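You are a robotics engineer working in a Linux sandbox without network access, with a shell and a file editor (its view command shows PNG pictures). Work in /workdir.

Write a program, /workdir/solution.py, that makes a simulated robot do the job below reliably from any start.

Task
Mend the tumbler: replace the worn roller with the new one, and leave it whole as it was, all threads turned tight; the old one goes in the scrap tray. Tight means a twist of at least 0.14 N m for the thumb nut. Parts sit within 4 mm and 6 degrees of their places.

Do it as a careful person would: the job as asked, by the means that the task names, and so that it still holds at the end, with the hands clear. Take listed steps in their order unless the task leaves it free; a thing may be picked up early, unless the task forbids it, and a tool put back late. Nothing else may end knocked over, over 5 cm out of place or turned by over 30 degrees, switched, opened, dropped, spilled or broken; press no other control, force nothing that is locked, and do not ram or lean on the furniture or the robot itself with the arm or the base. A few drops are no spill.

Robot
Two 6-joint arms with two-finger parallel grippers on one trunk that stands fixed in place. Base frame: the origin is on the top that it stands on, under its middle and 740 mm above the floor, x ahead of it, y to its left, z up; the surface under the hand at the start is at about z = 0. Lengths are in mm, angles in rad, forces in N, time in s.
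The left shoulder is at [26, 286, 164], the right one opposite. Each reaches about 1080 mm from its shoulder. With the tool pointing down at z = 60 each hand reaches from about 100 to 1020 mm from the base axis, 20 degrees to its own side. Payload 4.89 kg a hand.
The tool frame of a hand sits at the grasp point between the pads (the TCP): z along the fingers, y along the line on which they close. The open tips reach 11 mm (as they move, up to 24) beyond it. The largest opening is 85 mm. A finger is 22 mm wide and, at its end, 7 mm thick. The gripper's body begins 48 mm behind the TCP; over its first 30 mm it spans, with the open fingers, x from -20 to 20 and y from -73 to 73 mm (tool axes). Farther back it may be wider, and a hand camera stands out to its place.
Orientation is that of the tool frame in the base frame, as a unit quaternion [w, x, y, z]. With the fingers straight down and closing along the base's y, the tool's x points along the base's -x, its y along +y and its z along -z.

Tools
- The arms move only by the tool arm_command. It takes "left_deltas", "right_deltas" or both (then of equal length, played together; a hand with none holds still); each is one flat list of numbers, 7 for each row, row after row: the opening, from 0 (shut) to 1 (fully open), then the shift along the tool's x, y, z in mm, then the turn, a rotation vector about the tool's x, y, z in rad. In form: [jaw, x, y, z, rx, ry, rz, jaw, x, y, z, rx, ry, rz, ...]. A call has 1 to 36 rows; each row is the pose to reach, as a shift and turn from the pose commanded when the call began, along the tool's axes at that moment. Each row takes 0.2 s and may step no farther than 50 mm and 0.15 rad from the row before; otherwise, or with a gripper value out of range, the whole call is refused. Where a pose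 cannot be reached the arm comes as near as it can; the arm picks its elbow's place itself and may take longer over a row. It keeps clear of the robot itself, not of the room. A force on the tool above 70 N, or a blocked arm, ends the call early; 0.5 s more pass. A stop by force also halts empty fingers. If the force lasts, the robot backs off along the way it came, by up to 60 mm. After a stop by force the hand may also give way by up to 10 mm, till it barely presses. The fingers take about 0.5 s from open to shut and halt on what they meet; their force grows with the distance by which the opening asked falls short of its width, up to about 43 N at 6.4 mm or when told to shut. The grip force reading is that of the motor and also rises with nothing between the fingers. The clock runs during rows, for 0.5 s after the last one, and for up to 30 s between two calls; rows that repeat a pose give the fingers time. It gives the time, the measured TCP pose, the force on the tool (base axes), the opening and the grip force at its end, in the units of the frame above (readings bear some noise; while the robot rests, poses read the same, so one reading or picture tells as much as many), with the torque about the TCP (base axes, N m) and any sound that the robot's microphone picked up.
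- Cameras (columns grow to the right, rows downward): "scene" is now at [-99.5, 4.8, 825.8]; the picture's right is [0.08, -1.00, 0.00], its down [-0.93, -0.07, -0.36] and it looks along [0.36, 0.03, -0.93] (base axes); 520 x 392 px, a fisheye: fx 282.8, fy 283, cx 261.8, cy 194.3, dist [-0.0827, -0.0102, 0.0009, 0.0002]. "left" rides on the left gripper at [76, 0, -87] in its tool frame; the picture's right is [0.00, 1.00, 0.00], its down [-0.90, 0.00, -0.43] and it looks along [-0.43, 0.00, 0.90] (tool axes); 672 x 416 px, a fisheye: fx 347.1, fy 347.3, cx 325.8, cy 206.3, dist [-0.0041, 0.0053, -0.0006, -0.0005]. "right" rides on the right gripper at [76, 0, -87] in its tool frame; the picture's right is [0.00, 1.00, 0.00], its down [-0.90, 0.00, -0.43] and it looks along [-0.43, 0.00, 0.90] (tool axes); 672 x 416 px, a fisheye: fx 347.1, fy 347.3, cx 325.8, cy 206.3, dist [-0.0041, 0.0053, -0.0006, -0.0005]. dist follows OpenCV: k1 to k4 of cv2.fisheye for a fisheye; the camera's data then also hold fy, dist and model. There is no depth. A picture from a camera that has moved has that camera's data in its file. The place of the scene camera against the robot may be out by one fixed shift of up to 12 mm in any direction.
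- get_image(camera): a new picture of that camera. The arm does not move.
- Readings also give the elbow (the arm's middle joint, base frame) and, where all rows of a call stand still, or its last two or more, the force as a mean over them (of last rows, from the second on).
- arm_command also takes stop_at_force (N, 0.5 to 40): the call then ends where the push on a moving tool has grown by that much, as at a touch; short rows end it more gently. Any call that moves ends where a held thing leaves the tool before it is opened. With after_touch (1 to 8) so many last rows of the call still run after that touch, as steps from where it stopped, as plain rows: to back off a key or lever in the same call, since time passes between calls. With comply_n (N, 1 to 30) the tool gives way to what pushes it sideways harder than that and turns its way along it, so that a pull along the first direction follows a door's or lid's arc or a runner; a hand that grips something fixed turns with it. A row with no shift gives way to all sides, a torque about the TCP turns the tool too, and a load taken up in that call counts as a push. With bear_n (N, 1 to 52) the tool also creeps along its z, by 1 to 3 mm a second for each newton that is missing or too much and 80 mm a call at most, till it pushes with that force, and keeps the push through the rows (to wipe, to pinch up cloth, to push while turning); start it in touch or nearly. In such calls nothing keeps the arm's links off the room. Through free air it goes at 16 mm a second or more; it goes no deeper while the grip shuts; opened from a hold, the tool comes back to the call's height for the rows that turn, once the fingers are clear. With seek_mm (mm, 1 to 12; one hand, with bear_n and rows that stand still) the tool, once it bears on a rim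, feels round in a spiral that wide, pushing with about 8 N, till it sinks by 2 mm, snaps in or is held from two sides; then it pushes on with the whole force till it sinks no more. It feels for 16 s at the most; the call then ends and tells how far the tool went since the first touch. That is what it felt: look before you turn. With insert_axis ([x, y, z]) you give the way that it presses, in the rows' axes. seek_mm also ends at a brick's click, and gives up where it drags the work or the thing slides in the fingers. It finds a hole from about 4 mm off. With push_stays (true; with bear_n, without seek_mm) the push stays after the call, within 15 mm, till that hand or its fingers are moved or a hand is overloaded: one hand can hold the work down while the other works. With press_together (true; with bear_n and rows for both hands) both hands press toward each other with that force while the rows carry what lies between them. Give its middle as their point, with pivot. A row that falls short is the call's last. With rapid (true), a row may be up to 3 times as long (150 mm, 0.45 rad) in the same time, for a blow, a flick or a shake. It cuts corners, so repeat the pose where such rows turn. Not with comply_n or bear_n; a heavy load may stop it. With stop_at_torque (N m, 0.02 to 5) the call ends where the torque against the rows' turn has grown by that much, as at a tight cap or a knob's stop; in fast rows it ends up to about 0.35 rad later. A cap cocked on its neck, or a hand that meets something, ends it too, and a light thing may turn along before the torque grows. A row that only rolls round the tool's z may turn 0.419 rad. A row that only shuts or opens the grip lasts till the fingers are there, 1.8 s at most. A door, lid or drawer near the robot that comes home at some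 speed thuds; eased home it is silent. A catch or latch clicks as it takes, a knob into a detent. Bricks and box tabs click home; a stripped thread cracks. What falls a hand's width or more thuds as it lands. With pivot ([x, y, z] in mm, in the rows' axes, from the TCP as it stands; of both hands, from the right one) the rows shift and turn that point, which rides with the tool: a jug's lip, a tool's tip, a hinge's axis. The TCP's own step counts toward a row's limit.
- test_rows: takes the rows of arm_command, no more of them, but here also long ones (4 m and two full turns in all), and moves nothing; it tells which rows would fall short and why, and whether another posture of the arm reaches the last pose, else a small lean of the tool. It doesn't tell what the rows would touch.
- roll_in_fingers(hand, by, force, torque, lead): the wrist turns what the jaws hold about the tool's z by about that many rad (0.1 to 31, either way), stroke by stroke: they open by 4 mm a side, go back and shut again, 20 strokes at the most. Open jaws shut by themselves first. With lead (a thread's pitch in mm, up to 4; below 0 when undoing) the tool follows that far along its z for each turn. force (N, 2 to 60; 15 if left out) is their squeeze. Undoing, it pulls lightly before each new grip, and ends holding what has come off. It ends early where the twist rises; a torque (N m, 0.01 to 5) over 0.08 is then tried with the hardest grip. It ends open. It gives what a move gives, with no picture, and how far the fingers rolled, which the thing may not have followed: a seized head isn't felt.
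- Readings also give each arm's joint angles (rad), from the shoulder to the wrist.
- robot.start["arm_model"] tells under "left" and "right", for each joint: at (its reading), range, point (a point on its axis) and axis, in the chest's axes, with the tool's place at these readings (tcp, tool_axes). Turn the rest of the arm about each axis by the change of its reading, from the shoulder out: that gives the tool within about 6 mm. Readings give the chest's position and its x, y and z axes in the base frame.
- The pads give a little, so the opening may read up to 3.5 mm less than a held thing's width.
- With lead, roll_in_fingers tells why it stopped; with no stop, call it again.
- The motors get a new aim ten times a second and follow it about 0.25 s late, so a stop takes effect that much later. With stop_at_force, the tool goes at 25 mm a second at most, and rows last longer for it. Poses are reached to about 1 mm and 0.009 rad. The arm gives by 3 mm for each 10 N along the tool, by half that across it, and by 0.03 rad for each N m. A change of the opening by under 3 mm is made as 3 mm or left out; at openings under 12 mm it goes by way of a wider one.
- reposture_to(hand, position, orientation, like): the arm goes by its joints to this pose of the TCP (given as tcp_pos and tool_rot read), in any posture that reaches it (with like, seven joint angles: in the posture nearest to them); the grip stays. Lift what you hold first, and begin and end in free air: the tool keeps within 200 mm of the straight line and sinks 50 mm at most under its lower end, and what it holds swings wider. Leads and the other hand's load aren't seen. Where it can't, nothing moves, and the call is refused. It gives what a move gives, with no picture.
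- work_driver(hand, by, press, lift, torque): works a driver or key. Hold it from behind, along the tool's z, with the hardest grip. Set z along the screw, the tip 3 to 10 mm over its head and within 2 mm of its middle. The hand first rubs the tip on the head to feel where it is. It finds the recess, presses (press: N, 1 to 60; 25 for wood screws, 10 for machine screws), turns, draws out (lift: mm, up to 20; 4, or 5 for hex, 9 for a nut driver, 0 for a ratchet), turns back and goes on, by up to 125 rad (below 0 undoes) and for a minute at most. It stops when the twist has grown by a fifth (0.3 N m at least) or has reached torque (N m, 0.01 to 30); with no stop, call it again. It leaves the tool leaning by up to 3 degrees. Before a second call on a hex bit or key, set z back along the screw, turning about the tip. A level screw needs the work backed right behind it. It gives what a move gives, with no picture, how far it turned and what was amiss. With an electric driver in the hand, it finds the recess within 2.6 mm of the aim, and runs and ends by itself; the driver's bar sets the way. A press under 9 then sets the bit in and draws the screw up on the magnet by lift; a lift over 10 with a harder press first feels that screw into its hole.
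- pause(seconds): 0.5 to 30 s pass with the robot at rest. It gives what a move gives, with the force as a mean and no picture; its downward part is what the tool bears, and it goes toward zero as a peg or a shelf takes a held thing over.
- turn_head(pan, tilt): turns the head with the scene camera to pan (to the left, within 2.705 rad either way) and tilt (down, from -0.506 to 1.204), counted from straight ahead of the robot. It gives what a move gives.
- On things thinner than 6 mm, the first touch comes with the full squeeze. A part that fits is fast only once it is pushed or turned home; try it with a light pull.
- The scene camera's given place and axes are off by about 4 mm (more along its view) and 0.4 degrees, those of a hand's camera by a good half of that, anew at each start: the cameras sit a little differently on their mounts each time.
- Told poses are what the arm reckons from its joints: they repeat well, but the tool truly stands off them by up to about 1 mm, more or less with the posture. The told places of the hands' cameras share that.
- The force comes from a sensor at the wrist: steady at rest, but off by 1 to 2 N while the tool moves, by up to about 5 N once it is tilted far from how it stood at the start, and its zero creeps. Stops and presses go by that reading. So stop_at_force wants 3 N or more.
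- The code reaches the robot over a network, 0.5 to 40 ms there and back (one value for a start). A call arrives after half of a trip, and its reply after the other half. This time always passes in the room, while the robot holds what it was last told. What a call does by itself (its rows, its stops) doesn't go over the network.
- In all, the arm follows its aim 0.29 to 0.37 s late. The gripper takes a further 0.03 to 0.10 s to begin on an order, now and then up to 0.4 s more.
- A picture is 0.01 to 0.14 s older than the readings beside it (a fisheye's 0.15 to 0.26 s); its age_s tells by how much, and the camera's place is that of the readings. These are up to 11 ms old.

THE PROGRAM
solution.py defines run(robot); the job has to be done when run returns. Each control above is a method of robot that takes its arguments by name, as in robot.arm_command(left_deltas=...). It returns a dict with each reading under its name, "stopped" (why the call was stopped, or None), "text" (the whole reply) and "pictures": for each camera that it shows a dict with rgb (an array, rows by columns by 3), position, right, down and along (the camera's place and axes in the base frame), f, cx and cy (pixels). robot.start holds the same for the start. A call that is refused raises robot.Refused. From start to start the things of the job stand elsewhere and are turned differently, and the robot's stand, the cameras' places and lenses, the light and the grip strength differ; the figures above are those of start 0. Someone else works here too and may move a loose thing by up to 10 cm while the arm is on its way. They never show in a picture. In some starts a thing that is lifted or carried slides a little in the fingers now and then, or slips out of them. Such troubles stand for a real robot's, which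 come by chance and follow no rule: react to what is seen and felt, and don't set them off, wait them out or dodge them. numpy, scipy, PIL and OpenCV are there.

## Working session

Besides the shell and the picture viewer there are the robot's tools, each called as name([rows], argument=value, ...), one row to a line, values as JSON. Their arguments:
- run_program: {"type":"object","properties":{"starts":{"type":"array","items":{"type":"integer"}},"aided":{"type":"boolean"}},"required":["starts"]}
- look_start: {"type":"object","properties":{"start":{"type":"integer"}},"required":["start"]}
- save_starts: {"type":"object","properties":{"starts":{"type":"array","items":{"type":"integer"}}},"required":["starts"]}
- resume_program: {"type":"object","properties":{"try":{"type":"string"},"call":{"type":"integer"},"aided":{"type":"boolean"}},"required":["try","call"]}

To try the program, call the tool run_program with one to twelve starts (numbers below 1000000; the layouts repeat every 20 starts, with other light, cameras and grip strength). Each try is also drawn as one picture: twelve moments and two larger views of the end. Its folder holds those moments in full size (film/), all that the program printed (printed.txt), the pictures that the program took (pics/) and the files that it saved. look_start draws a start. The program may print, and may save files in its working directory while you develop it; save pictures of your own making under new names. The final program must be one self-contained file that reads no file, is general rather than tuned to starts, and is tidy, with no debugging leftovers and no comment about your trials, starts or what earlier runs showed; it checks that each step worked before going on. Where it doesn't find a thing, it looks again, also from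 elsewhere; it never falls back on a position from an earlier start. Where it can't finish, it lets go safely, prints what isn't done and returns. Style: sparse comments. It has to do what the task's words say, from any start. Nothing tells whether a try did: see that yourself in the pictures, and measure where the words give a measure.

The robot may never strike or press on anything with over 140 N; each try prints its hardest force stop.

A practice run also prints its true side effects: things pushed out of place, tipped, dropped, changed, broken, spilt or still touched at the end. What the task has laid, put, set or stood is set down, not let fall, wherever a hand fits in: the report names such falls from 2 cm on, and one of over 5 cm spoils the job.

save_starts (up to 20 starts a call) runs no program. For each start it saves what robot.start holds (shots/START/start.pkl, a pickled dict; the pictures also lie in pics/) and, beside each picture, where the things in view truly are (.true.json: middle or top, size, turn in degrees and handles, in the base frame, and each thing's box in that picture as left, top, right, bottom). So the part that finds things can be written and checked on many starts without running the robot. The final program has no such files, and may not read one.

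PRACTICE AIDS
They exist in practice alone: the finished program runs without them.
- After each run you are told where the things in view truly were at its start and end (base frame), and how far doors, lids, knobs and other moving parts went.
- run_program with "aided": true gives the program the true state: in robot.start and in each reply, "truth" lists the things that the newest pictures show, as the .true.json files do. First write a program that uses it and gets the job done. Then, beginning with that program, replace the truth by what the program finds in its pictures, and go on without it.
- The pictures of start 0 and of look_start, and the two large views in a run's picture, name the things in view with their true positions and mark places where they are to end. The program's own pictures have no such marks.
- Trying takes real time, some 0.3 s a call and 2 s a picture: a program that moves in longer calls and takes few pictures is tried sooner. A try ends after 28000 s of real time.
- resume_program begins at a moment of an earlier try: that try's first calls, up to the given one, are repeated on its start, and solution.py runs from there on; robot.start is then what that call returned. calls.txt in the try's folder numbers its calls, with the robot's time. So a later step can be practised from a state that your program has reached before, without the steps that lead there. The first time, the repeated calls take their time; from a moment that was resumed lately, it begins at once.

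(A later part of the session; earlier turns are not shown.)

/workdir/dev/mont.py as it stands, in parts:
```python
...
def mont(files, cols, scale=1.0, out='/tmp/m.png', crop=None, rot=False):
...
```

```bash
cd /workdir; ls; ls dev; cat dev/arm0.py; cat dev/geo0.py
```

```text
dev
pics
runs
shots
solution.py
start0
arm0.py
base.py
dims.py
ex1.py
ex2.py
ex3.py
ex4.py
ex5.py
geo0.py
mont.py
short.sh
import numpy as np, cv2, pickle
from scipy.spatial.transform import Rotation as Rot
UP = np.array([0, 0, 1.0])
def wrap(a): return (a + np.pi) % (2*np.pi) - np.pi
def down(yaw, pitch=0.0):
    return (Rot.from_euler('z', yaw) * Rot.from_euler('y', np.pi + pitch)).as_matrix()
def reach(gap):
    return np.sqrt(57.5**2 - (gap/2 - 5.5)**2) - 33
LOG = []
class Arm:
    def __init__(s, robot, hand):
        s.robot, s.hand = robot, hand
        s.side = 1 if hand == 'left' else -1
        s.read(robot.start)
        s.jaw = 85.0
        s.aim, s.aimR = s.p.copy(), s.R.copy()
        s.yaw = -s.side * (s.q[0] - s.q[6]); s.pitch = 0.0
    def read(s, r):
        h = s.hand; s.r = r
        s.p = np.array(r[h + '_tcp_pos'], float)
        w, x, y, z = r[h + '_tool_rot']
        s.R = Rot.from_quat([x, y, z, w]).as_matrix()
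        s.f = np.array(r[h + '_ft_force'], float); s.tq = np.array(r[h + '_ft_torque'], float)
        s.gap = r[h + '_finger_gap']; s.q = np.array(r[h + '_joint angles'])
        return r
    def heading(s, p):
        dx, dy = p[0] - 60, p[1] - s.side*420
        return np.arctan2(dy, dx) + s.side*np.arcsin(min(1, 133.7/np.hypot(dx, dy)))
    def near(s, yaw, p, period=2*np.pi):
        h = s.heading(p)
        return h + (yaw - h + period/2) % period - period/2
    def play(s, poses, **kw):
        r = None
        for i in range(0, len(poses), 36):
            part = poses[i:i+36]; rows = []
            for p, yaw, pitch, jaw in part:
                rows += [jaw/85, *(s.aimR.T @ (p - s.aim)), *Rot.from_matrix(s.aimR.T @ down(yaw, pitch)).as_rotvec()]
            r = s.read(s.robot.arm_command(**{s.hand + '_deltas': [float(v) for v in rows]}, **kw))
            p, s.yaw, s.pitch, s.jaw = part[-1]
            if r['stopped']:
                s.aim, s.aimR = s.p.copy(), s.R.copy()
                s.yaw = s.near(np.arctan2(-s.R[0,1], s.R[1,1]), s.p)
                break
            s.aim, s.aimR = np.array(p, float), down(s.yaw, s.pitch)
            if np.linalg.norm(s.p - s.aim) < 1.5 and np.linalg.norm(s.f) < 4:
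                s.aim += 0.2*(s.p - s.aim)
                s.aimR = s.aimR @ Rot.from_rotvec(0.2*Rot.from_matrix(s.aimR.T @ s.R).as_rotvec()).as_matrix()
        return r
    def path(s, *ways, step=45, turn=0.14, jaw=None):
        jaw = s.jaw if jaw is None else jaw
        last = np.array([*s.aim, s.yaw, s.pitch]); out = []
        for w in ways:
            nxt = np.array([*w[0], w[1] if len(w) > 1 else last[3], w[2] if len(w) > 2 else last[4]], float)
            d = nxt - last
            n = max(1, int(np.ceil(max(np.linalg.norm(d[:3])/step, np.linalg.norm(d[3:])/turn))))
            out += [((last + d*k/n)[:3], *(last + d*k/n)[3:], jaw) for k in range(1, n+1)]
            last = nxt
        return out
    def go(s, *ways, step=45, turn=0.14, jaw=None, hold=0, **kw):
        P = s.path(*ways, step=step, turn=turn, jaw=jaw)
        return s.play(P + [P[-1]]*hold, **kw)
    def over(s, p, yaw, pitch=0.0, jaw=None, z=185):
        z = max(z, p[2]); a = s.aim.copy(); b = np.array([p[0], p[1], z])
        ways = [([a[0], a[1], z],)] if a[2] < z - 5 else []
        ways += [(b, yaw, pitch)]
        if p[2] < z - 1: ways += [(p,)]
        return s.go(*ways, jaw=jaw, step=48, turn=0.3, rapid=True, hold=1)
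    def grip(s, jaw):
        return s.play([(s.aim.copy(), s.yaw, s.pitch, jaw)])
    def look(s, tag=''):
        r = s.robot.get_image(camera=s.hand)
        pic = dict(r['pictures'][s.hand]); pic.update(tag=tag, p=s.p.copy(), R=s.R.copy(), gap=s.gap, truth=r.get('truth'), hand=s.hand)
        LOG.append(pic)
        return pic
    def say(s, tag):
        r = s.r
        lines = [l[:70] for l in r['text'].split('\n') if not l.startswith(('left_','right_','chest','head','t:','stopped')) and 'joints allow' not in l]
        print(tag, r['t'], s.p, 'f', s.f, 'tq', s.tq[2], 'gap', s.gap, 'q7', s.q[-1], (r['stopped'] or '')[:90], lines or '')
import numpy as np, cv2, pickle, glob
from scipy.spatial.transform import Rotation as Rot
UP = np.array([0, 0, 1.0])
def rot(v): return Rot.from_rotvec(v).as_matrix()
def pose(p=(0,0,0), R=np.eye(3)):
    T = np.eye(4); T[:3,:3] = R; T[:3,3] = p; return T
def flat(p, yaw): return pose(p, rot(yaw*UP))
def carry(T, P): return P @ T[:3,:3].T + T[:3,3]
def unit(v): return v/np.maximum(np.linalg.norm(v, axis=-1, keepdims=True), 1e-9)
def reach(gap): return np.sqrt(57.5**2 - (gap/2 - 5.5)**2) - 33
ALONG_X = rot([0, np.pi/2, 0])
def box(colour, x, y, z):
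    lo, hi = np.array([x, y, z], float).T
    return colour, False, pose((lo+hi)/2), np.abs(hi-lo)/2
def rod(colour, r, x, y=0, z=0):
    return colour, True, pose([sum(x)/2, y, z], ALONG_X), np.array([r, r, abs(x[1]-x[0])/2])
def post(colour, r, z, x=0, y=0):
    return colour, True, pose([x, y, sum(z)/2]), np.array([r, r, (z[1]-z[0])/2])
def placed(model, T): return [(c, r, T @ S, h) for c, r, S, h in model]
def cast(solids, origin, D):
    depth = np.full((len(solids)+1, len(D)), np.inf); depth[-1] = 1e5
    for k, (_, rnd, T, h) in enumerate(solids):
        o = (origin - T[:3,3]) @ T[:3,:3] / h; d = D @ T[:3,:3] / h
        d = np.where(np.abs(d) < 1e-12, 1e-12, d)
        a, b = (-1-o)/d, (1-o)/d
        near, far = np.minimum(a, b), np.maximum(a, b)
        if rnd:
            A = (d[:,:2]**2).sum(1); B = d[:,:2] @ o[:2]
            disc = B*B - A*(o[:2] @ o[:2] - 1); root = np.sqrt(np.maximum(disc, 0))
            near[:,0] = near[:,1] = np.where(disc > 0, (-B-root)/A, np.inf)
            far[:,0] = far[:,1] = (-B+root)/A
        near, far = near.max(1), far.min(1)
        depth[k] = np.where((near < far) & (near > 0), near, np.inf)
    return depth.argmin(0), depth.min(0)
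def outline(solid, eye, step):
    _, rnd, T, h = solid
    o = (eye - T[:3,3]) @ T[:3,:3]
    P, D, O, C = [], [], [], []
    def line(mid, k, out, crease):
        n = max(1, int(2*h[k]/step)); e = np.eye(3)[k]
        P.append(mid + np.outer(((np.arange(n)+.5)/n*2-1)*h[k], e)); D.append(np.tile(e, (n,1))); O.append(np.tile(out, (n,1))); C.append(np.full(n, crease))
    if rnd:
        n = max(12, int(2*np.pi*h[0]/step)); a = np.arange(n)*2*np.pi/n
        rad = np.c_[np.cos(a), np.sin(a), 0*a]; side = rad @ o > h[0]
        for s in (-1, 1):
            cap = s*o[2] > h[2]; keep = side | cap
            P.append(rad[keep]*h[0] + s*h[2]*UP); D.append(np.cross(UP, rad[keep])); O.append(rad[keep] + s*UP); C.append(side[keep] & cap)
        rho = np.hypot(o[0], o[1])
        if rho > h[0]:
            for s in (-1, 1):
                a = np.arctan2(o[1], o[0]) + s*np.arccos(h[0]/rho); e = np.array([np.cos(a), np.sin(a), 0])
                line(e*h[0], 2, e, False)
    else:
        for k in range(3):
            i, j = (k+1) % 3, (k+2) % 3
            for a in (-1, 1):
                for b in (-1, 1):
                    fa, fb = a*o[i] > h[i], b*o[j] > h[j]
                    if fa or fb:
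                        e = np.zeros(3); e[i], e[j] = a, b
                        line(e*h, k, e, fa and fb)
    if not P: return np.zeros((0,3)), np.zeros((0,3)), np.zeros((0,3)), np.zeros(0,bool)
    P, D, O, C = (np.concatenate(v) for v in (P, D, O, C))
    N = unit(np.cross(P - o, D)); N *= np.where((N*O).sum(1) < 0, -1, 1)[:,None]
    return carry(T, P), D @ T[:3,:3].T, N @ T[:3,:3].T, C
class View:
    def __init__(s, pic, mount=np.eye(4)):
        s.pic = pic
        s.told = pose(pic['position'], np.array([pic['right'], pic['down'], pic['along']]).T)
        s.T = s.told @ mount
        s.f = np.array([pic['f'], pic['fy']]); s.c = np.array([pic['cx'], pic['cy']]); s.k = np.array(pic['dist'])
        s.rgb = pic['rgb']
    def project(s, P):
        Q = (P - s.T[:3,3]) @ s.T[:3,:3]
        r = np.maximum(np.hypot(Q[...,0], Q[...,1]), 1e-9); th = np.arctan2(r, Q[...,2])
        return Q[...,:2]*(th*np.polyval([*s.k[::-1], 1], th*th)/r)[...,None]*s.f + s.c
    def rays(s, uv):
        m = (np.asarray(uv, float) - s.c)/s.f; rd = np.maximum(np.linalg.norm(m, axis=-1), 1e-9); th = rd.copy()
        for _ in range(8): th = np.minimum(rd/np.polyval([*s.k[::-1], 1], th*th), 1.6)
        return np.concatenate([m*(np.sin(th)/rd)[...,None], np.cos(th)[...,None]], -1) @ s.T[:3,:3].T
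def gripper(gap):
    tip = reach(gap); out = []
    for s in (-1, 1):
        out += [box('hand', (-12.5, 12.5), (s*(gap/2 - .3), s*(gap/2 + 9)), (tip-40, tip+1)),
                box('hand', (-9, 9), (s*(gap/2 + 5), s*(gap/2 + 15)), (tip-40, tip-6)),
                box('hand', (-20, 20), (s*(gap/2 - 3), s*75), (-60, tip-35))]
    return out + [box('hand', (-30, 30), (-40, 40), (-80, -46))]
G = dict(bx0=-90, bx1=100, by=55, bz=45, kx0=56, kx1=68, ky=37, kz=81, slot=4, ir=10, il=54, sr=3.5, st=3, stz=102,
         nr=10.6, nh=6, kw=8, kl=36, k0=-2, k1=8, hole=3.5, rr=10, rl=54, g0=72, g1=81, gr=14, br=27.5, bl=42, band=13)
def models(g):
    g = type('o', (), g)
    T = [box('teal', (g.bx0, g.bx1), (-g.by, g.by), (0, g.bz)), rod('black', g.ir, (-g.il, g.il), 22, 70), rod('steel', g.sr, (-71, 71), 22, 70)]
    for s in (-1, 1):
        x = (s*g.kx0, s*g.kx1)
        T += [box('black', x, (-g.ky, g.ky), (g.bz, 66)), box('black', x, (-22+g.slot, 22-g.slot), (66, g.kz)),
              box('black', x, (-g.ky, -22-g.slot), (66, g.kz)), box('black', x, (22+g.slot, g.ky), (66, g.kz)), post('steel', g.st, (g.kz, g.stz), s*62)]
    rest = [rod('steel', g.sr, (-71, g.g0)), rod('white', g.gr, (g.g0, g.g1))]
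    return {'rock tumbler base': T, 'thumb nut': [post('brass', g.nr, (-g.nh, g.nh))],
            'bearing keeper': [box('white', (-g.kw, g.kw), (-g.kl, g.kl), (g.k0, g.k1))],
            'new roller': [rod('orange', g.rr, (-g.rl, g.rl))] + rest, 'worn roller': [rod('tan', g.rr, (-g.rl, g.rl))] + rest,
            'tumbler barrel': [rod('black', g.br, (-g.bl, -g.band)), rod('black', g.br, (g.band, g.bl)), rod('yellow', g.br, (-g.band, g.band))],
            'scrap tray': [box('red', (-100, 100), (-42.5, 42.5), (-14, 14))]}
def true_poses(pic):
    out = []
    for t in pic['truth']:
        if t['name'] in ('rock tumbler base','thumb nut','bearing keeper','new roller','worn roller','tumbler barrel') and 'centre' in t:
            T = flat(t['centre'], np.radians(t['yaw']))
            if t['name'] == 'rock tumbler base': T = T @ pose([-5, 0, -51])
            if 'roller' in t['name']: T = T @ pose([-5, 0, 0])
            out.append((t['name'], T))
    return out
def edges(view, solids, others, step=2.0):
    eye = view.T[:3,3]; out = [outline(s, eye, step) for s in solids]
    who = np.concatenate([np.full(len(o[0]), k) for k, o in enumerate(out)])
    P, D, N, C = (np.concatenate(v) for v in zip(*out))
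    allS = solids + others; col = np.array([s[0] for s in allS] + ['ground'])
    inner, _ = cast(allS, eye, unit(P - .6*N - eye)); outer, _ = cast(allS, eye, unit(P + .6*N - eye))
    uv = view.project(P); h, w = view.rgb.shape[:2]
    ok = (inner == who) & (col[outer] != 'hand') & (np.where(C, outer == who, col[outer] != col[who])) & (uv > 4).all(1) & (uv < [w-5, h-5]).all(1)
    return P[ok], D[ok], N[ok], C[ok], col[who[ok]], col[outer[ok]]
def draw(view, pts, scale=3, crop=None):
    im = cv2.resize(view.rgb, None, fx=scale, fy=scale, interpolation=cv2.INTER_CUBIC)
    for u in (view.project(pts)+.5)*scale-.5: cv2.circle(im, (int(round(u[0])), int(round(u[1]))), 1, (255,0,255), -1)
    if crop: im = im[crop[1]*scale:crop[3]*scale, crop[0]*scale:crop[2]*scale]
    return im
```

```bash
cd /workdir; cat dev/ex4.py; cat dev/dims.py; cat dev/mont.py; cat dev/short.sh
```

```text
def truth(pic, name, near=None):
    c = [t for t in pic['truth'] if t['name'] == name and 'centre' in t]
    if near is not None: c.sort(key=lambda t: np.linalg.norm(np.array(t['centre']) - near))
    return (np.array(c[0]['centre']), np.radians(c[0]['yaw']), c[0]) if c else (None, None, None)
def dirs(yaw): return np.array([np.cos(yaw), np.sin(yaw), 0]), np.array([-np.sin(yaw), np.cos(yaw), 0])
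def frame(pic):
    b, yaw, _ = truth(pic, 'rock tumbler base'); i, _, _ = truth(pic, 'black idle roller')
    u, v = dirs(yaw); c = b - 5*u
    if i is not None: c = (c + i - 22*v)/2
    c[2] = 0
    return c, yaw, u, v
def touch(A, z, tag, above=4, force=4):
    A.go(([*A.aim[:2], z + above],), step=20)
    r = A.go(([*A.aim[:2], z - 4],), step=1.2, stop_at_force=force); A.say(tag + ' touch want %.1f' % z)
def run(robot):
    import sys; sys.stdout = open('out.txt', 'w', buffering=1)
    try: job(robot)
    finally: pickle.dump(LOG, open('log.pkl', 'wb'))
def job(robot):
    A, L = Arm(robot, 'right'), Arm(robot, 'left')
    L.go(([420, 400, 330], 0)); A.go(([420, -400, 330], 0))
    robot.turn_head(pan=0, tilt=1.2)
    r = robot.get_image(camera='scene'); sc = dict(r['pictures']['scene'], tag='scene', truth=r['truth']); LOG.append(sc)
    c, yaw, u, v = frame(sc)
    A.over([330, -295, 230], 0); pic = A.look('tray')
    tray, _, _ = truth(pic, 'steel parts tray'); tray[2] = 0
    A.over([*tray[:2], 150], 0); A.look('tray')
    y0 = A.near(yaw + np.pi, c)
    for k in (-2, -1, 0):
        A.over(c + (200 if k != -1 else 240)*UP, y0 + k*np.pi/2); A.say('cal'); pic = A.look('cal')
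    c, yaw, u, v = frame(pic)
    # barrel
    A.go((c + 111*UP,), jaw=75, step=25); A.grip(0); A.say('barrel')
    A.go((c + 185*UP,), step=25); A.look('barrel held')
    bp = tray + [45, -45, 0]
    A.over(bp + 80*UP, 0); A.look('barrel held')
    touch(A, 41, 'barrel'); A.grip(72); A.go((bp + 110*UP,)); A.look('barrel tray')
    nuts = [tray + [25, 48, 0], tray + [65, 48, 0]]; keeps = [tray + [-48, 45, 0], tray + [-48, 5, 0]]
    for k, sgn in enumerate((1, -1)):
        A.over(c + sgn*62*u + 160*UP, y0, jaw=34); pic = A.look('nut on')
        n, _, _ = truth(pic, 'thumb nut', c + sgn*62*u + 97*UP); n[2] = 116.8
        h = A.heading(n); lo, hi = h - 2.9, h + 2.9
        if False:
            P = A.path((A.aim, lo), (A.aim, hi), turn=0.41); rows = []
            for p, y_, pi_, jaw in P: rows += [jaw/85, 0, 0, 43, *Rot.from_matrix(A.aimR.T @ down(y_)).as_rotvec()]
            print(robot.test_rows(right_deltas=[float(x) for x in rows[:36*7]])['text'][:400])
        A.go((A.aim, lo), turn=0.41); A.go((n,), step=15)
        for s in range(7):
            rise = (hi - lo)/(2*np.pi); p0 = n.copy(); n = n + rise*UP
            P = [(p0, lo, 0, 0)] + [(p0 + rise*UP*i/15, lo + (hi-lo)*i/15, 0, 0) for i in range(1, 16)] + [(n, hi, 0, 0)]
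            if s < 6: P += [(n, hi, 0, 30)] + [(n, hi + (lo-hi)*i/15, 0, 30) for i in range(1, 16)]
            A.play(P); A.say('stroke')
        A.go((n + 8*UP,), step=1.5, stop_at_force=4); A.say('pull')
        A.go((n + 40*UP,), step=15); A.go((A.aim, 0), turn=0.4); A.look('nut held')
        A.over(nuts[k] + 60*UP, 0); A.look('nut held')
        touch(A, 3 + 25.8, 'nut'); A.grip(34); A.go((nuts[k] + 70*UP,)); A.look('nut tray')
    for k, sgn in enumerate((1, -1)):
        A.over(c + sgn*62*u + 160*UP, A.near(yaw + np.pi/2, c), jaw=32); pic = A.look('keeper on')
        c, yaw, u, v = frame(pic)
        n, ky, _ = truth(pic, 'bearing keeper', c + sgn*62*u + 83*UP); n[2] = 107
        A.go((n, A.near(ky + np.pi/2, c, np.pi)), step=15); A.grip(0); A.say('keeper')
        A.go((n + 24*UP,), step=3, stop_at_force=8); A.say('keeper up')
        A.go((n + 60*UP,)); A.look('keeper held')
        A.over(keeps[k] + 60*UP, 0); A.look('keeper held')
        touch(A, 3 + 32, 'keeper'); A.grip(32); A.go((keeps[k] + 80*UP,)); A.look('keeper tray')
    A.over([420, -400, 300], 0)
    # rollers
    y1 = L.near(yaw, c)
    for k in (2, 1, 0):
        L.over(c + (170 if k != 1 else 210)*UP, y1 + k*np.pi/2); L.say('cal'); pic = L.look('cal')
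    c, yaw, u, v = frame(pic)
    g = c - 22*v + 3*u
    L.over(g + 140*UP, L.near(yaw, c), jaw=34); pic = L.look('worn on')
    L.go((g + 86*UP,), step=15); L.grip(0); L.say('worn')
    L.go((g + 106*UP,), step=3, stop_at_force=8); L.say('worn up')
    L.go((g + 150*UP,)); L.look('worn held')
    t = [t for t in robot.start['truth'] + sc['truth'] if t['name'] == 'scrap tray'][-1]; st = np.array(t.get('top', t.get('centre'))); sy = np.radians(t['yaw']); st[2] = 0
    L.over(st + 100*UP, L.near(sy, st, np.pi)); L.look('worn held')
    touch(L, 4 + 14.5 + 16, 'worn', above=6); L.grip(34); L.go((st + 120*UP,)); L.look('worn scrap')
    n, ny, _ = truth(dict(truth=sc['truth']+robot.start['truth']), 'new roller')
    flip = 0 if abs(wrap(ny - L.heading(n))) < 2.0 else np.pi
    L.over([*n[:2], 190], L.near(ny + flip + np.pi/2, n, np.pi)); L.look('new')
    L.over([*n[:2], 110], L.near(ny + flip, n)); pic = L.look('new')
    n, ny, t = truth(pic, 'new roller'); print(t)
    nu, _ = dirs(ny); g = n - 2*nu + 14*UP
    L.go(([*g[:2], 70], L.near(ny + flip, n)), (g,), step=15); L.grip(0); L.say('new')
    L.go(([*g[:2], 100],), step=20); L.look('new held')
    L.over(c - 22*v + 3*u + 140*UP, L.near(yaw + flip, c)); pic = L.look('new held')
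    c, yaw, u, v = frame(pic); n, ny, t = truth(pic, 'new roller'); print(t, L.p)
    L.go((L.aim + (c - 22*v + 5*u - n)*[1,1,0], L.yaw + wrap(yaw - ny)))
    touch(L, 70 + L.p[2] - n[2], 'new', above=16); L.grip(34); L.go((L.aim + 70*UP,)); pic = L.look('new on')
    print(truth(pic, 'new roller')[2], c - 22*v + 5*u)
    L.over([420, 400, 300], 0)
    for k, sgn in enumerate((1, -1)):
        A.over(keeps[k] + 80*UP, 0, jaw=32); pic = A.look('keeper tray')
        n, ky, _ = truth(pic, 'bearing keeper', keeps[k]); n[2] = 35.5
        A.go((n, A.near(ky + np.pi/2, n, np.pi)), step=15); A.grip(0); A.say('keeper')
        A.over(c + sgn*62*u + 150*UP, A.near(yaw + np.pi/2, c)); pic = A.look('keeper held')
        c, yaw, u, v = frame(pic)
        A.go((c + sgn*62*u + 140*UP,))
        touch(A, 107.5, 'keeper', above=24); A.grip(32); A.go((A.aim + 50*UP,)); pic = A.look('keeper on')
        print(truth(pic, 'bearing keeper', c + sgn*62*u + 83*UP)[2], c + sgn*62*u)
    for k, sgn in enumerate((1, -1)):
        A.over(nuts[k] + 70*UP, 0, jaw=34); pic = A.look('nut tray')
        n, ky, _ = truth(pic, 'thumb nut', nuts[k]); n[2] = 29
        A.go((n,), step=15); A.grip(0); A.say('nut')
        A.over(c + sgn*62*u + 150*UP, A.near(yaw + np.pi/2, c)); pic = A.look('nut held')
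        n, _, _ = truth(pic, 'bearing keeper', c + sgn*62*u + 83*UP); n[2] = 140
        h = A.heading(n); lo, hi = h - 2.9, h + 2.9
        A.go((n, hi), turn=0.4, rapid=True, hold=1)
        touch(A, 123.5, 'nut', above=8); n[2] = A.aim[2] - 0.5
        for s in range(9):
            rise = -(hi - lo)/(2*np.pi); p0 = n.copy(); n = n + rise*UP
            P = [(p0, hi, 0, 0)] + [(p0 + rise*UP*i/15, hi + (lo-hi)*i/15, 0, 0) for i in range(1, 16)]
            r = A.play(P, stop_at_torque=0.1); A.say('stroke')
            if r['stopped']: break
            A.play([(n, lo, 0, 30)] + [(n, lo + (hi-lo)*i/15, 0, 30) for i in range(1, 16)])
        A.read(robot.pause(seconds=0.5)); A.say('rest')
        A.grip(32); A.say('open')
        A.read(robot.roll_in_fingers(hand='right', by=2, force=40, torque=0.2, lead=1.0)); A.say('tight')
        A.aim, A.aimR = A.p.copy(), A.R.copy(); A.yaw = A.near(np.arctan2(-A.R[0,1], A.R[1,1]), A.p); A.jaw = 34
        A.go((A.aim + 45*UP,)); pic = A.look('nut on'); print(truth(pic, 'thumb nut', n)[2])
    A.over(bp + 110*UP, 0, jaw=75); pic = A.look('barrel tray')
    n, ky, _ = truth(pic, 'tumbler barrel'); n[2] = 41
    A.go((n, A.near(ky, n, np.pi)), step=20); A.grip(0); A.say('barrel')
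    A.over(c + 185*UP, y0); pic = A.look('barrel held'); c, yaw, u, v = frame(pic)
    A.go((c + 150*UP, A.near(yaw + np.pi, c)))
    touch(A, 111, 'barrel'); A.grip(75); A.go((c + 200*UP,)); A.look('end')
    A.over([420, -400, 300], 0)
from geo0 import *
from scipy.ndimage import map_coordinates
import sys
def measure(view, P, D, N, W):
    uv = view.project(P); t = unit(view.project(P + .1*D) - uv); n = np.c_[-t[:,1], t[:,0]]
    n *= np.sign(((view.project(P + .1*N) - uv)*n).sum(1))[:,None]
    s = np.arange(-W-1, W+1.01, .25); Q = uv[:,None] + s[None,:,None]*n[:,None]
    im = cv2.GaussianBlur(view.rgb.astype(np.float32), (0,0), .7)
    prof = np.stack([map_coordinates(im[...,c], [Q[...,1], Q[...,0]], order=1) for c in range(3)], -1)
    g = np.linalg.norm(prof[:,8:] - prof[:,:-8], axis=-1); s = s[4:-4]
    k = (g*np.exp(-.5*(s/W)**2)).argmax(1); ok = (k > 0) & (k < len(s)-1) & (g.max(1) > 14)
    return uv + s[k][:,None]*n, n, ok
def step(T, x): return pose(T[:3,3] + x[:3], rot(x[3:]) @ T[:3,:3])
names = [k for k in G if k not in ('hole','stz','kz0')]
def solve(d, hand, tags, g0, free):
    L = [l for l in pickle.load(open(d + '/log.pkl','rb')) if l.get('hand') == hand and l['tag'] in tags][:3 if tags==['cal'] else 99]
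    tp = {}
    for l in L:
        for n, T in true_poses(l):
            if not any(n == m and np.linalg.norm(T[:3,3]-U[:3,3]) < 5 for m, U in tp.values()): tp[len(tp)] = (n, T)
    base = [T for n, T in tp.values() if n == 'rock tumbler base'][0]
    tp = {k: v for k, v in tp.items() if np.linalg.norm(v[1][:2,3]-base[:2,3]) < 80 or v[0]=='new roller' and np.linalg.norm(v[1][:2,3]-base[:2,3]) < 140}
    x = np.zeros(6 + len(free) + 6*len(tp))
    sig = np.r_[[2.5]*3, [.004]*3, [1.5]*len(free), np.concatenate([[.5,.5,.15 if n!='new roller' else 1,1e-4 if n!='new roller' else .05,1e-4 if n!='new roller' else .05,.008] for n, T in tp.values()])]
    def world(x):
        g = dict(g0); g.update({k: g0[k] + x[6+i] for i, k in enumerate(free)}); M = models(g)
        return pose(x[:3], rot(x[3:6])), [s for k, (n, T) in enumerate(tp.values()) for s in placed(M[n], step(T, x[6+len(free)+6*k:][:6]))]
    for W in (9, 7, 5, 4, 3, 2.5, 2, 2):
        mount, S = world(x); J, r = [], []
        vs = [View(l, mount) for l in L]; data = []
        for v in vs:
            eye = v.T[:3,3]; out = [outline(s, eye, 2.) for s in S]
            who = np.concatenate([np.full(len(o[0]), k) for k, o in enumerate(out)]); P, D, N, C = (np.concatenate(q) for q in zip(*out))
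            allS = S + placed(gripper(v.pic['gap']), pose(v.pic['p'], v.pic['R'])); col = np.array([s[0] for s in allS] + ['ground'])
            inner, _ = cast(allS, eye, unit(P - .6*N - eye)); outer, _ = cast(allS, eye, unit(P + .6*N - eye)); uv = v.project(P)
            ok = (inner == who) & ~C & (col[outer] != 'hand') & (col[outer] != col[who]) & (uv > 8).all(1) & (uv < [664, 408]).all(1)
            P, D, N, who = P[ok], D[ok], N[ok], who[ok]
            m, n, ok = measure(v, P, D, N, W); P, who, m, n = P[ok], who[ok], m[ok], n[ok]
            Ts = np.array([s[2] for s in S])[who]; hs = np.array([s[3] for s in S])[who]
            loc = np.einsum('nij,ni->nj', Ts[:,:3,:3], P - Ts[:,:3,3])/hs
            data.append((v, who, loc, m, n))
        def res(x):
            mount, S = world(x); Ts = np.array([s[2] for s in S]); hs = np.array([s[3] for s in S]); out = []
            for v, who, loc, m, n in data:
                v.T = v.told @ mount
                out.append(((v.project(np.einsum('nij,nj->ni', Ts[who][:,:3,:3], loc*hs[who]) + Ts[who][:,:3,3]) - m)*n).sum(1))
            return np.concatenate(out)
        r = res(x); J = np.stack([(res(x + e*sig*.01) - r)/.01 for e in np.eye(len(x))], 1)
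        if W > 4: J[:, 6:6+len(free)] = 0
        z = np.zeros(len(x))
        for it in range(6):
            w = 1/(1 + ((r + J@z)/(W/4))**2)/(W/2)**2/2
            z = -np.linalg.solve(J.T @ (J*w[:,None]) + np.eye(len(x)), J.T @ (w*r) + x/sig)
        x = x + z*sig
    H = np.sqrt(np.diag(np.linalg.inv(J.T @ (J*w[:,None]) + np.eye(len(x)))))*sig
    return x, H, np.median(abs(r)), L, world(x)
if __name__ == '__main__':
    free = [k for k in G if k not in ('hole',)]
    for hand in ('right', 'left'):
        X, Hs = [], []
        for d in sorted(glob.glob('../runs/006_start*')):
            x, H, e, L, (mount, S) = solve(d, hand, ['cal'], G, free); X.append(x[6:6+len(free)]); Hs.append(H[6:6+len(free)])
            print(d[-7:], x[:3].round(1), np.degrees(x[3:6]).round(2), H[:3].round(2), round(e, 2))
        X = np.array(X); Hs = np.median(Hs, 0)
        print(hand, ' '.join('%s=%.1f(%.1f)' % (k, G[k] + np.median(X[:,i]), X[:,i].std()) for i, k in enumerate(free) if Hs[i] < .8))
        from mont import mont
        ims = []
        for l in L[1:]:
            v = View(l, mount); P = edges(v, S, placed(gripper(l['gap']), pose(l['p'], l['R'])))[0]; ims.append(draw(v, P, 3, (190,20,470,320)))
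        mont(ims, 2, 1, '/tmp/%s.png' % hand)
import sys, numpy as np
from PIL import Image
def mont(files, cols, scale=1.0, out='/tmp/m.png', crop=None, rot=False):
    ims=[Image.open(f).convert('RGB') if isinstance(f,str) else Image.fromarray(f) for f in files]
    if crop: ims=[i.crop(crop) for i in ims]
    if rot: ims=[i.rotate(180) for i in ims]
    ims=[i.resize((int(i.width*scale),int(i.height*scale)),Image.LANCZOS) for i in ims]
    w=max(i.width for i in ims);h=max(i.height for i in ims)
    rows=(len(ims)+cols-1)//cols
    M=Image.new('RGB',(w*cols,h*rows))
    for k,i in enumerate(ims): M.paste(i,((k%cols)*w,(k//cols)*h))
    M.save(out)
if __name__=='__main__':
    mont(sys.argv[4:],int(sys.argv[1]),float(sys.argv[2]),sys.argv[3])
sed -E "s/stopped in row ([0-9]+) \((right|left) hand\): /S\1 /; s/the force on the tool changed.*/F/; s/the torque grew.*/T/; s/'size': \[[^]]*\], //; s/, 'foot_top_z.*\}//; s/ +/ /g" | cut -c1-150
```

View /tmp/right.png

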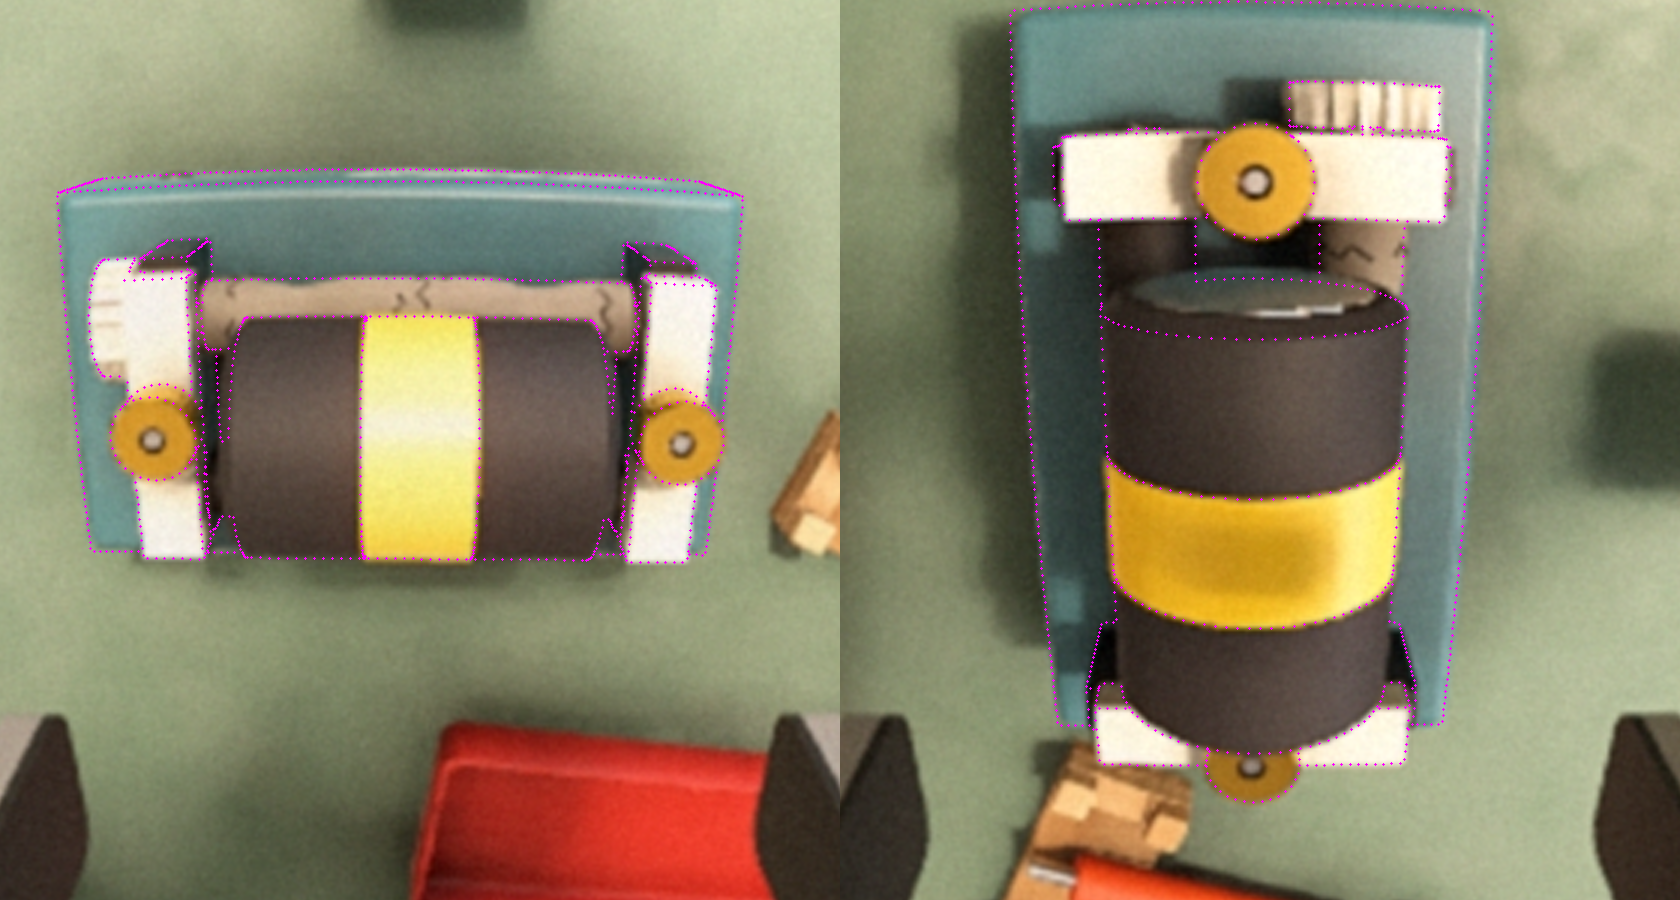

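View /tmp/left.png

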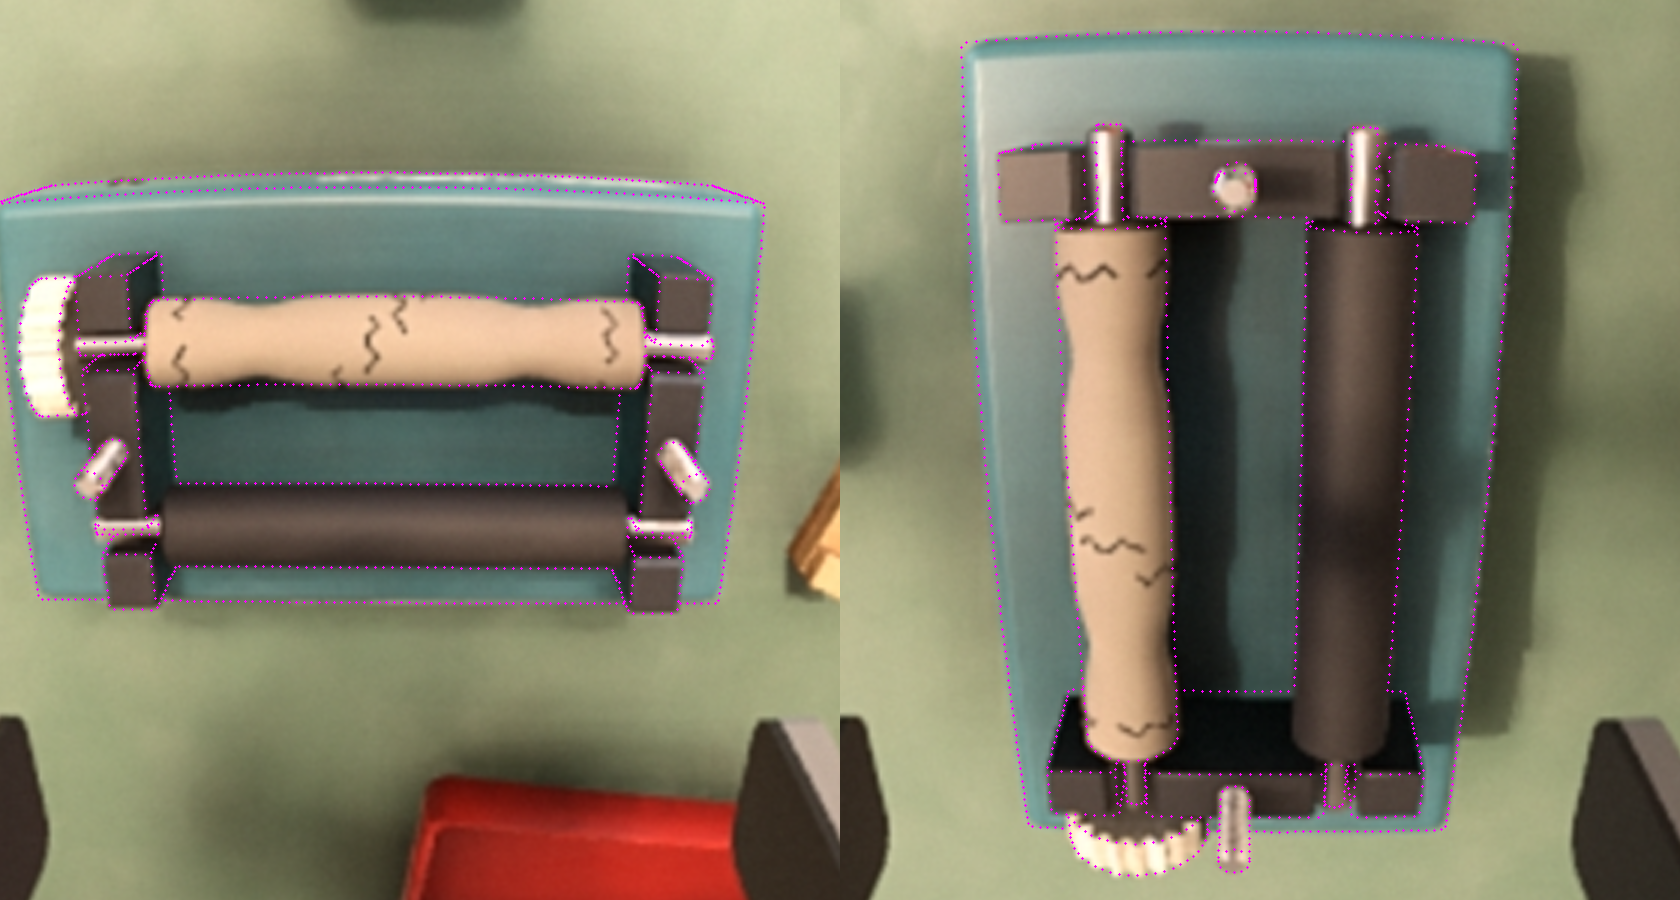

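```bash
cd /workdir/dev; cat > v1.py <<'E'
import pickle,sys
from mont import mont
L=pickle.load(open(sys.argv[1]+'/log.pkl','rb'))
print([(i,l['tag']) for i,l in enumerate(L)])
idx=[int(a) for a in sys.argv[2].split(',')]
mont([L[i]['rgb'] for i in idx],3,float(sys.argv[3]) if len(sys.argv)>3 else .8,'/tmp/m.png')
E
python v1.py ../runs/006_start2 0,1,2,7,8,10,11,12,18,19,20,29 0.8
```

```text
[(0, 'scene'), (1, 'tray'), (2, 'tray'), (3, 'cal'), (4, 'cal'), (5, 'cal'), (6, 'barrel held'), (7, 'barrel held'), (8, 'barrel tray'), (9, 'nut on'), (10, 'nut held'), (11, 'nut held'), (12, 'nut tray'), (13, 'nut on'), (14, 'nut held'), (15, 'nut held'), (16, 'nut tray'), (17, 'keeper on'), (18, 'keeper held'), (19, 'keeper held'), (20, 'keeper tray'), (21, 'keeper on'), (22, 'keeper held'), (23, 'keeper held'), (24, 'keeper tray'), (25, 'cal'), (26, 'cal'), (27, 'cal'), (28, 'worn on'), (29, 'worn held'), (30, 'worn held'), (31, 'worn scrap'), (32, 'new'), (33, 'new'), (34, 'new held'), (35, 'new held'), (36, 'new on'), (37, 'keeper tray'), (38, 'keeper held'), (39, 'keeper on'), (40, 'keeper tray'), (41, 'keeper held'), (42, 'keeper on'), (43, 'nut tray'), (44, 'nut held'), (45, 'nut on'), (46, 'nut tray'), (47, 'nut held'), (48, 'nut on'), (49, 'barrel tray'), (50, 'barrel held'), (51, 'end')]
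```

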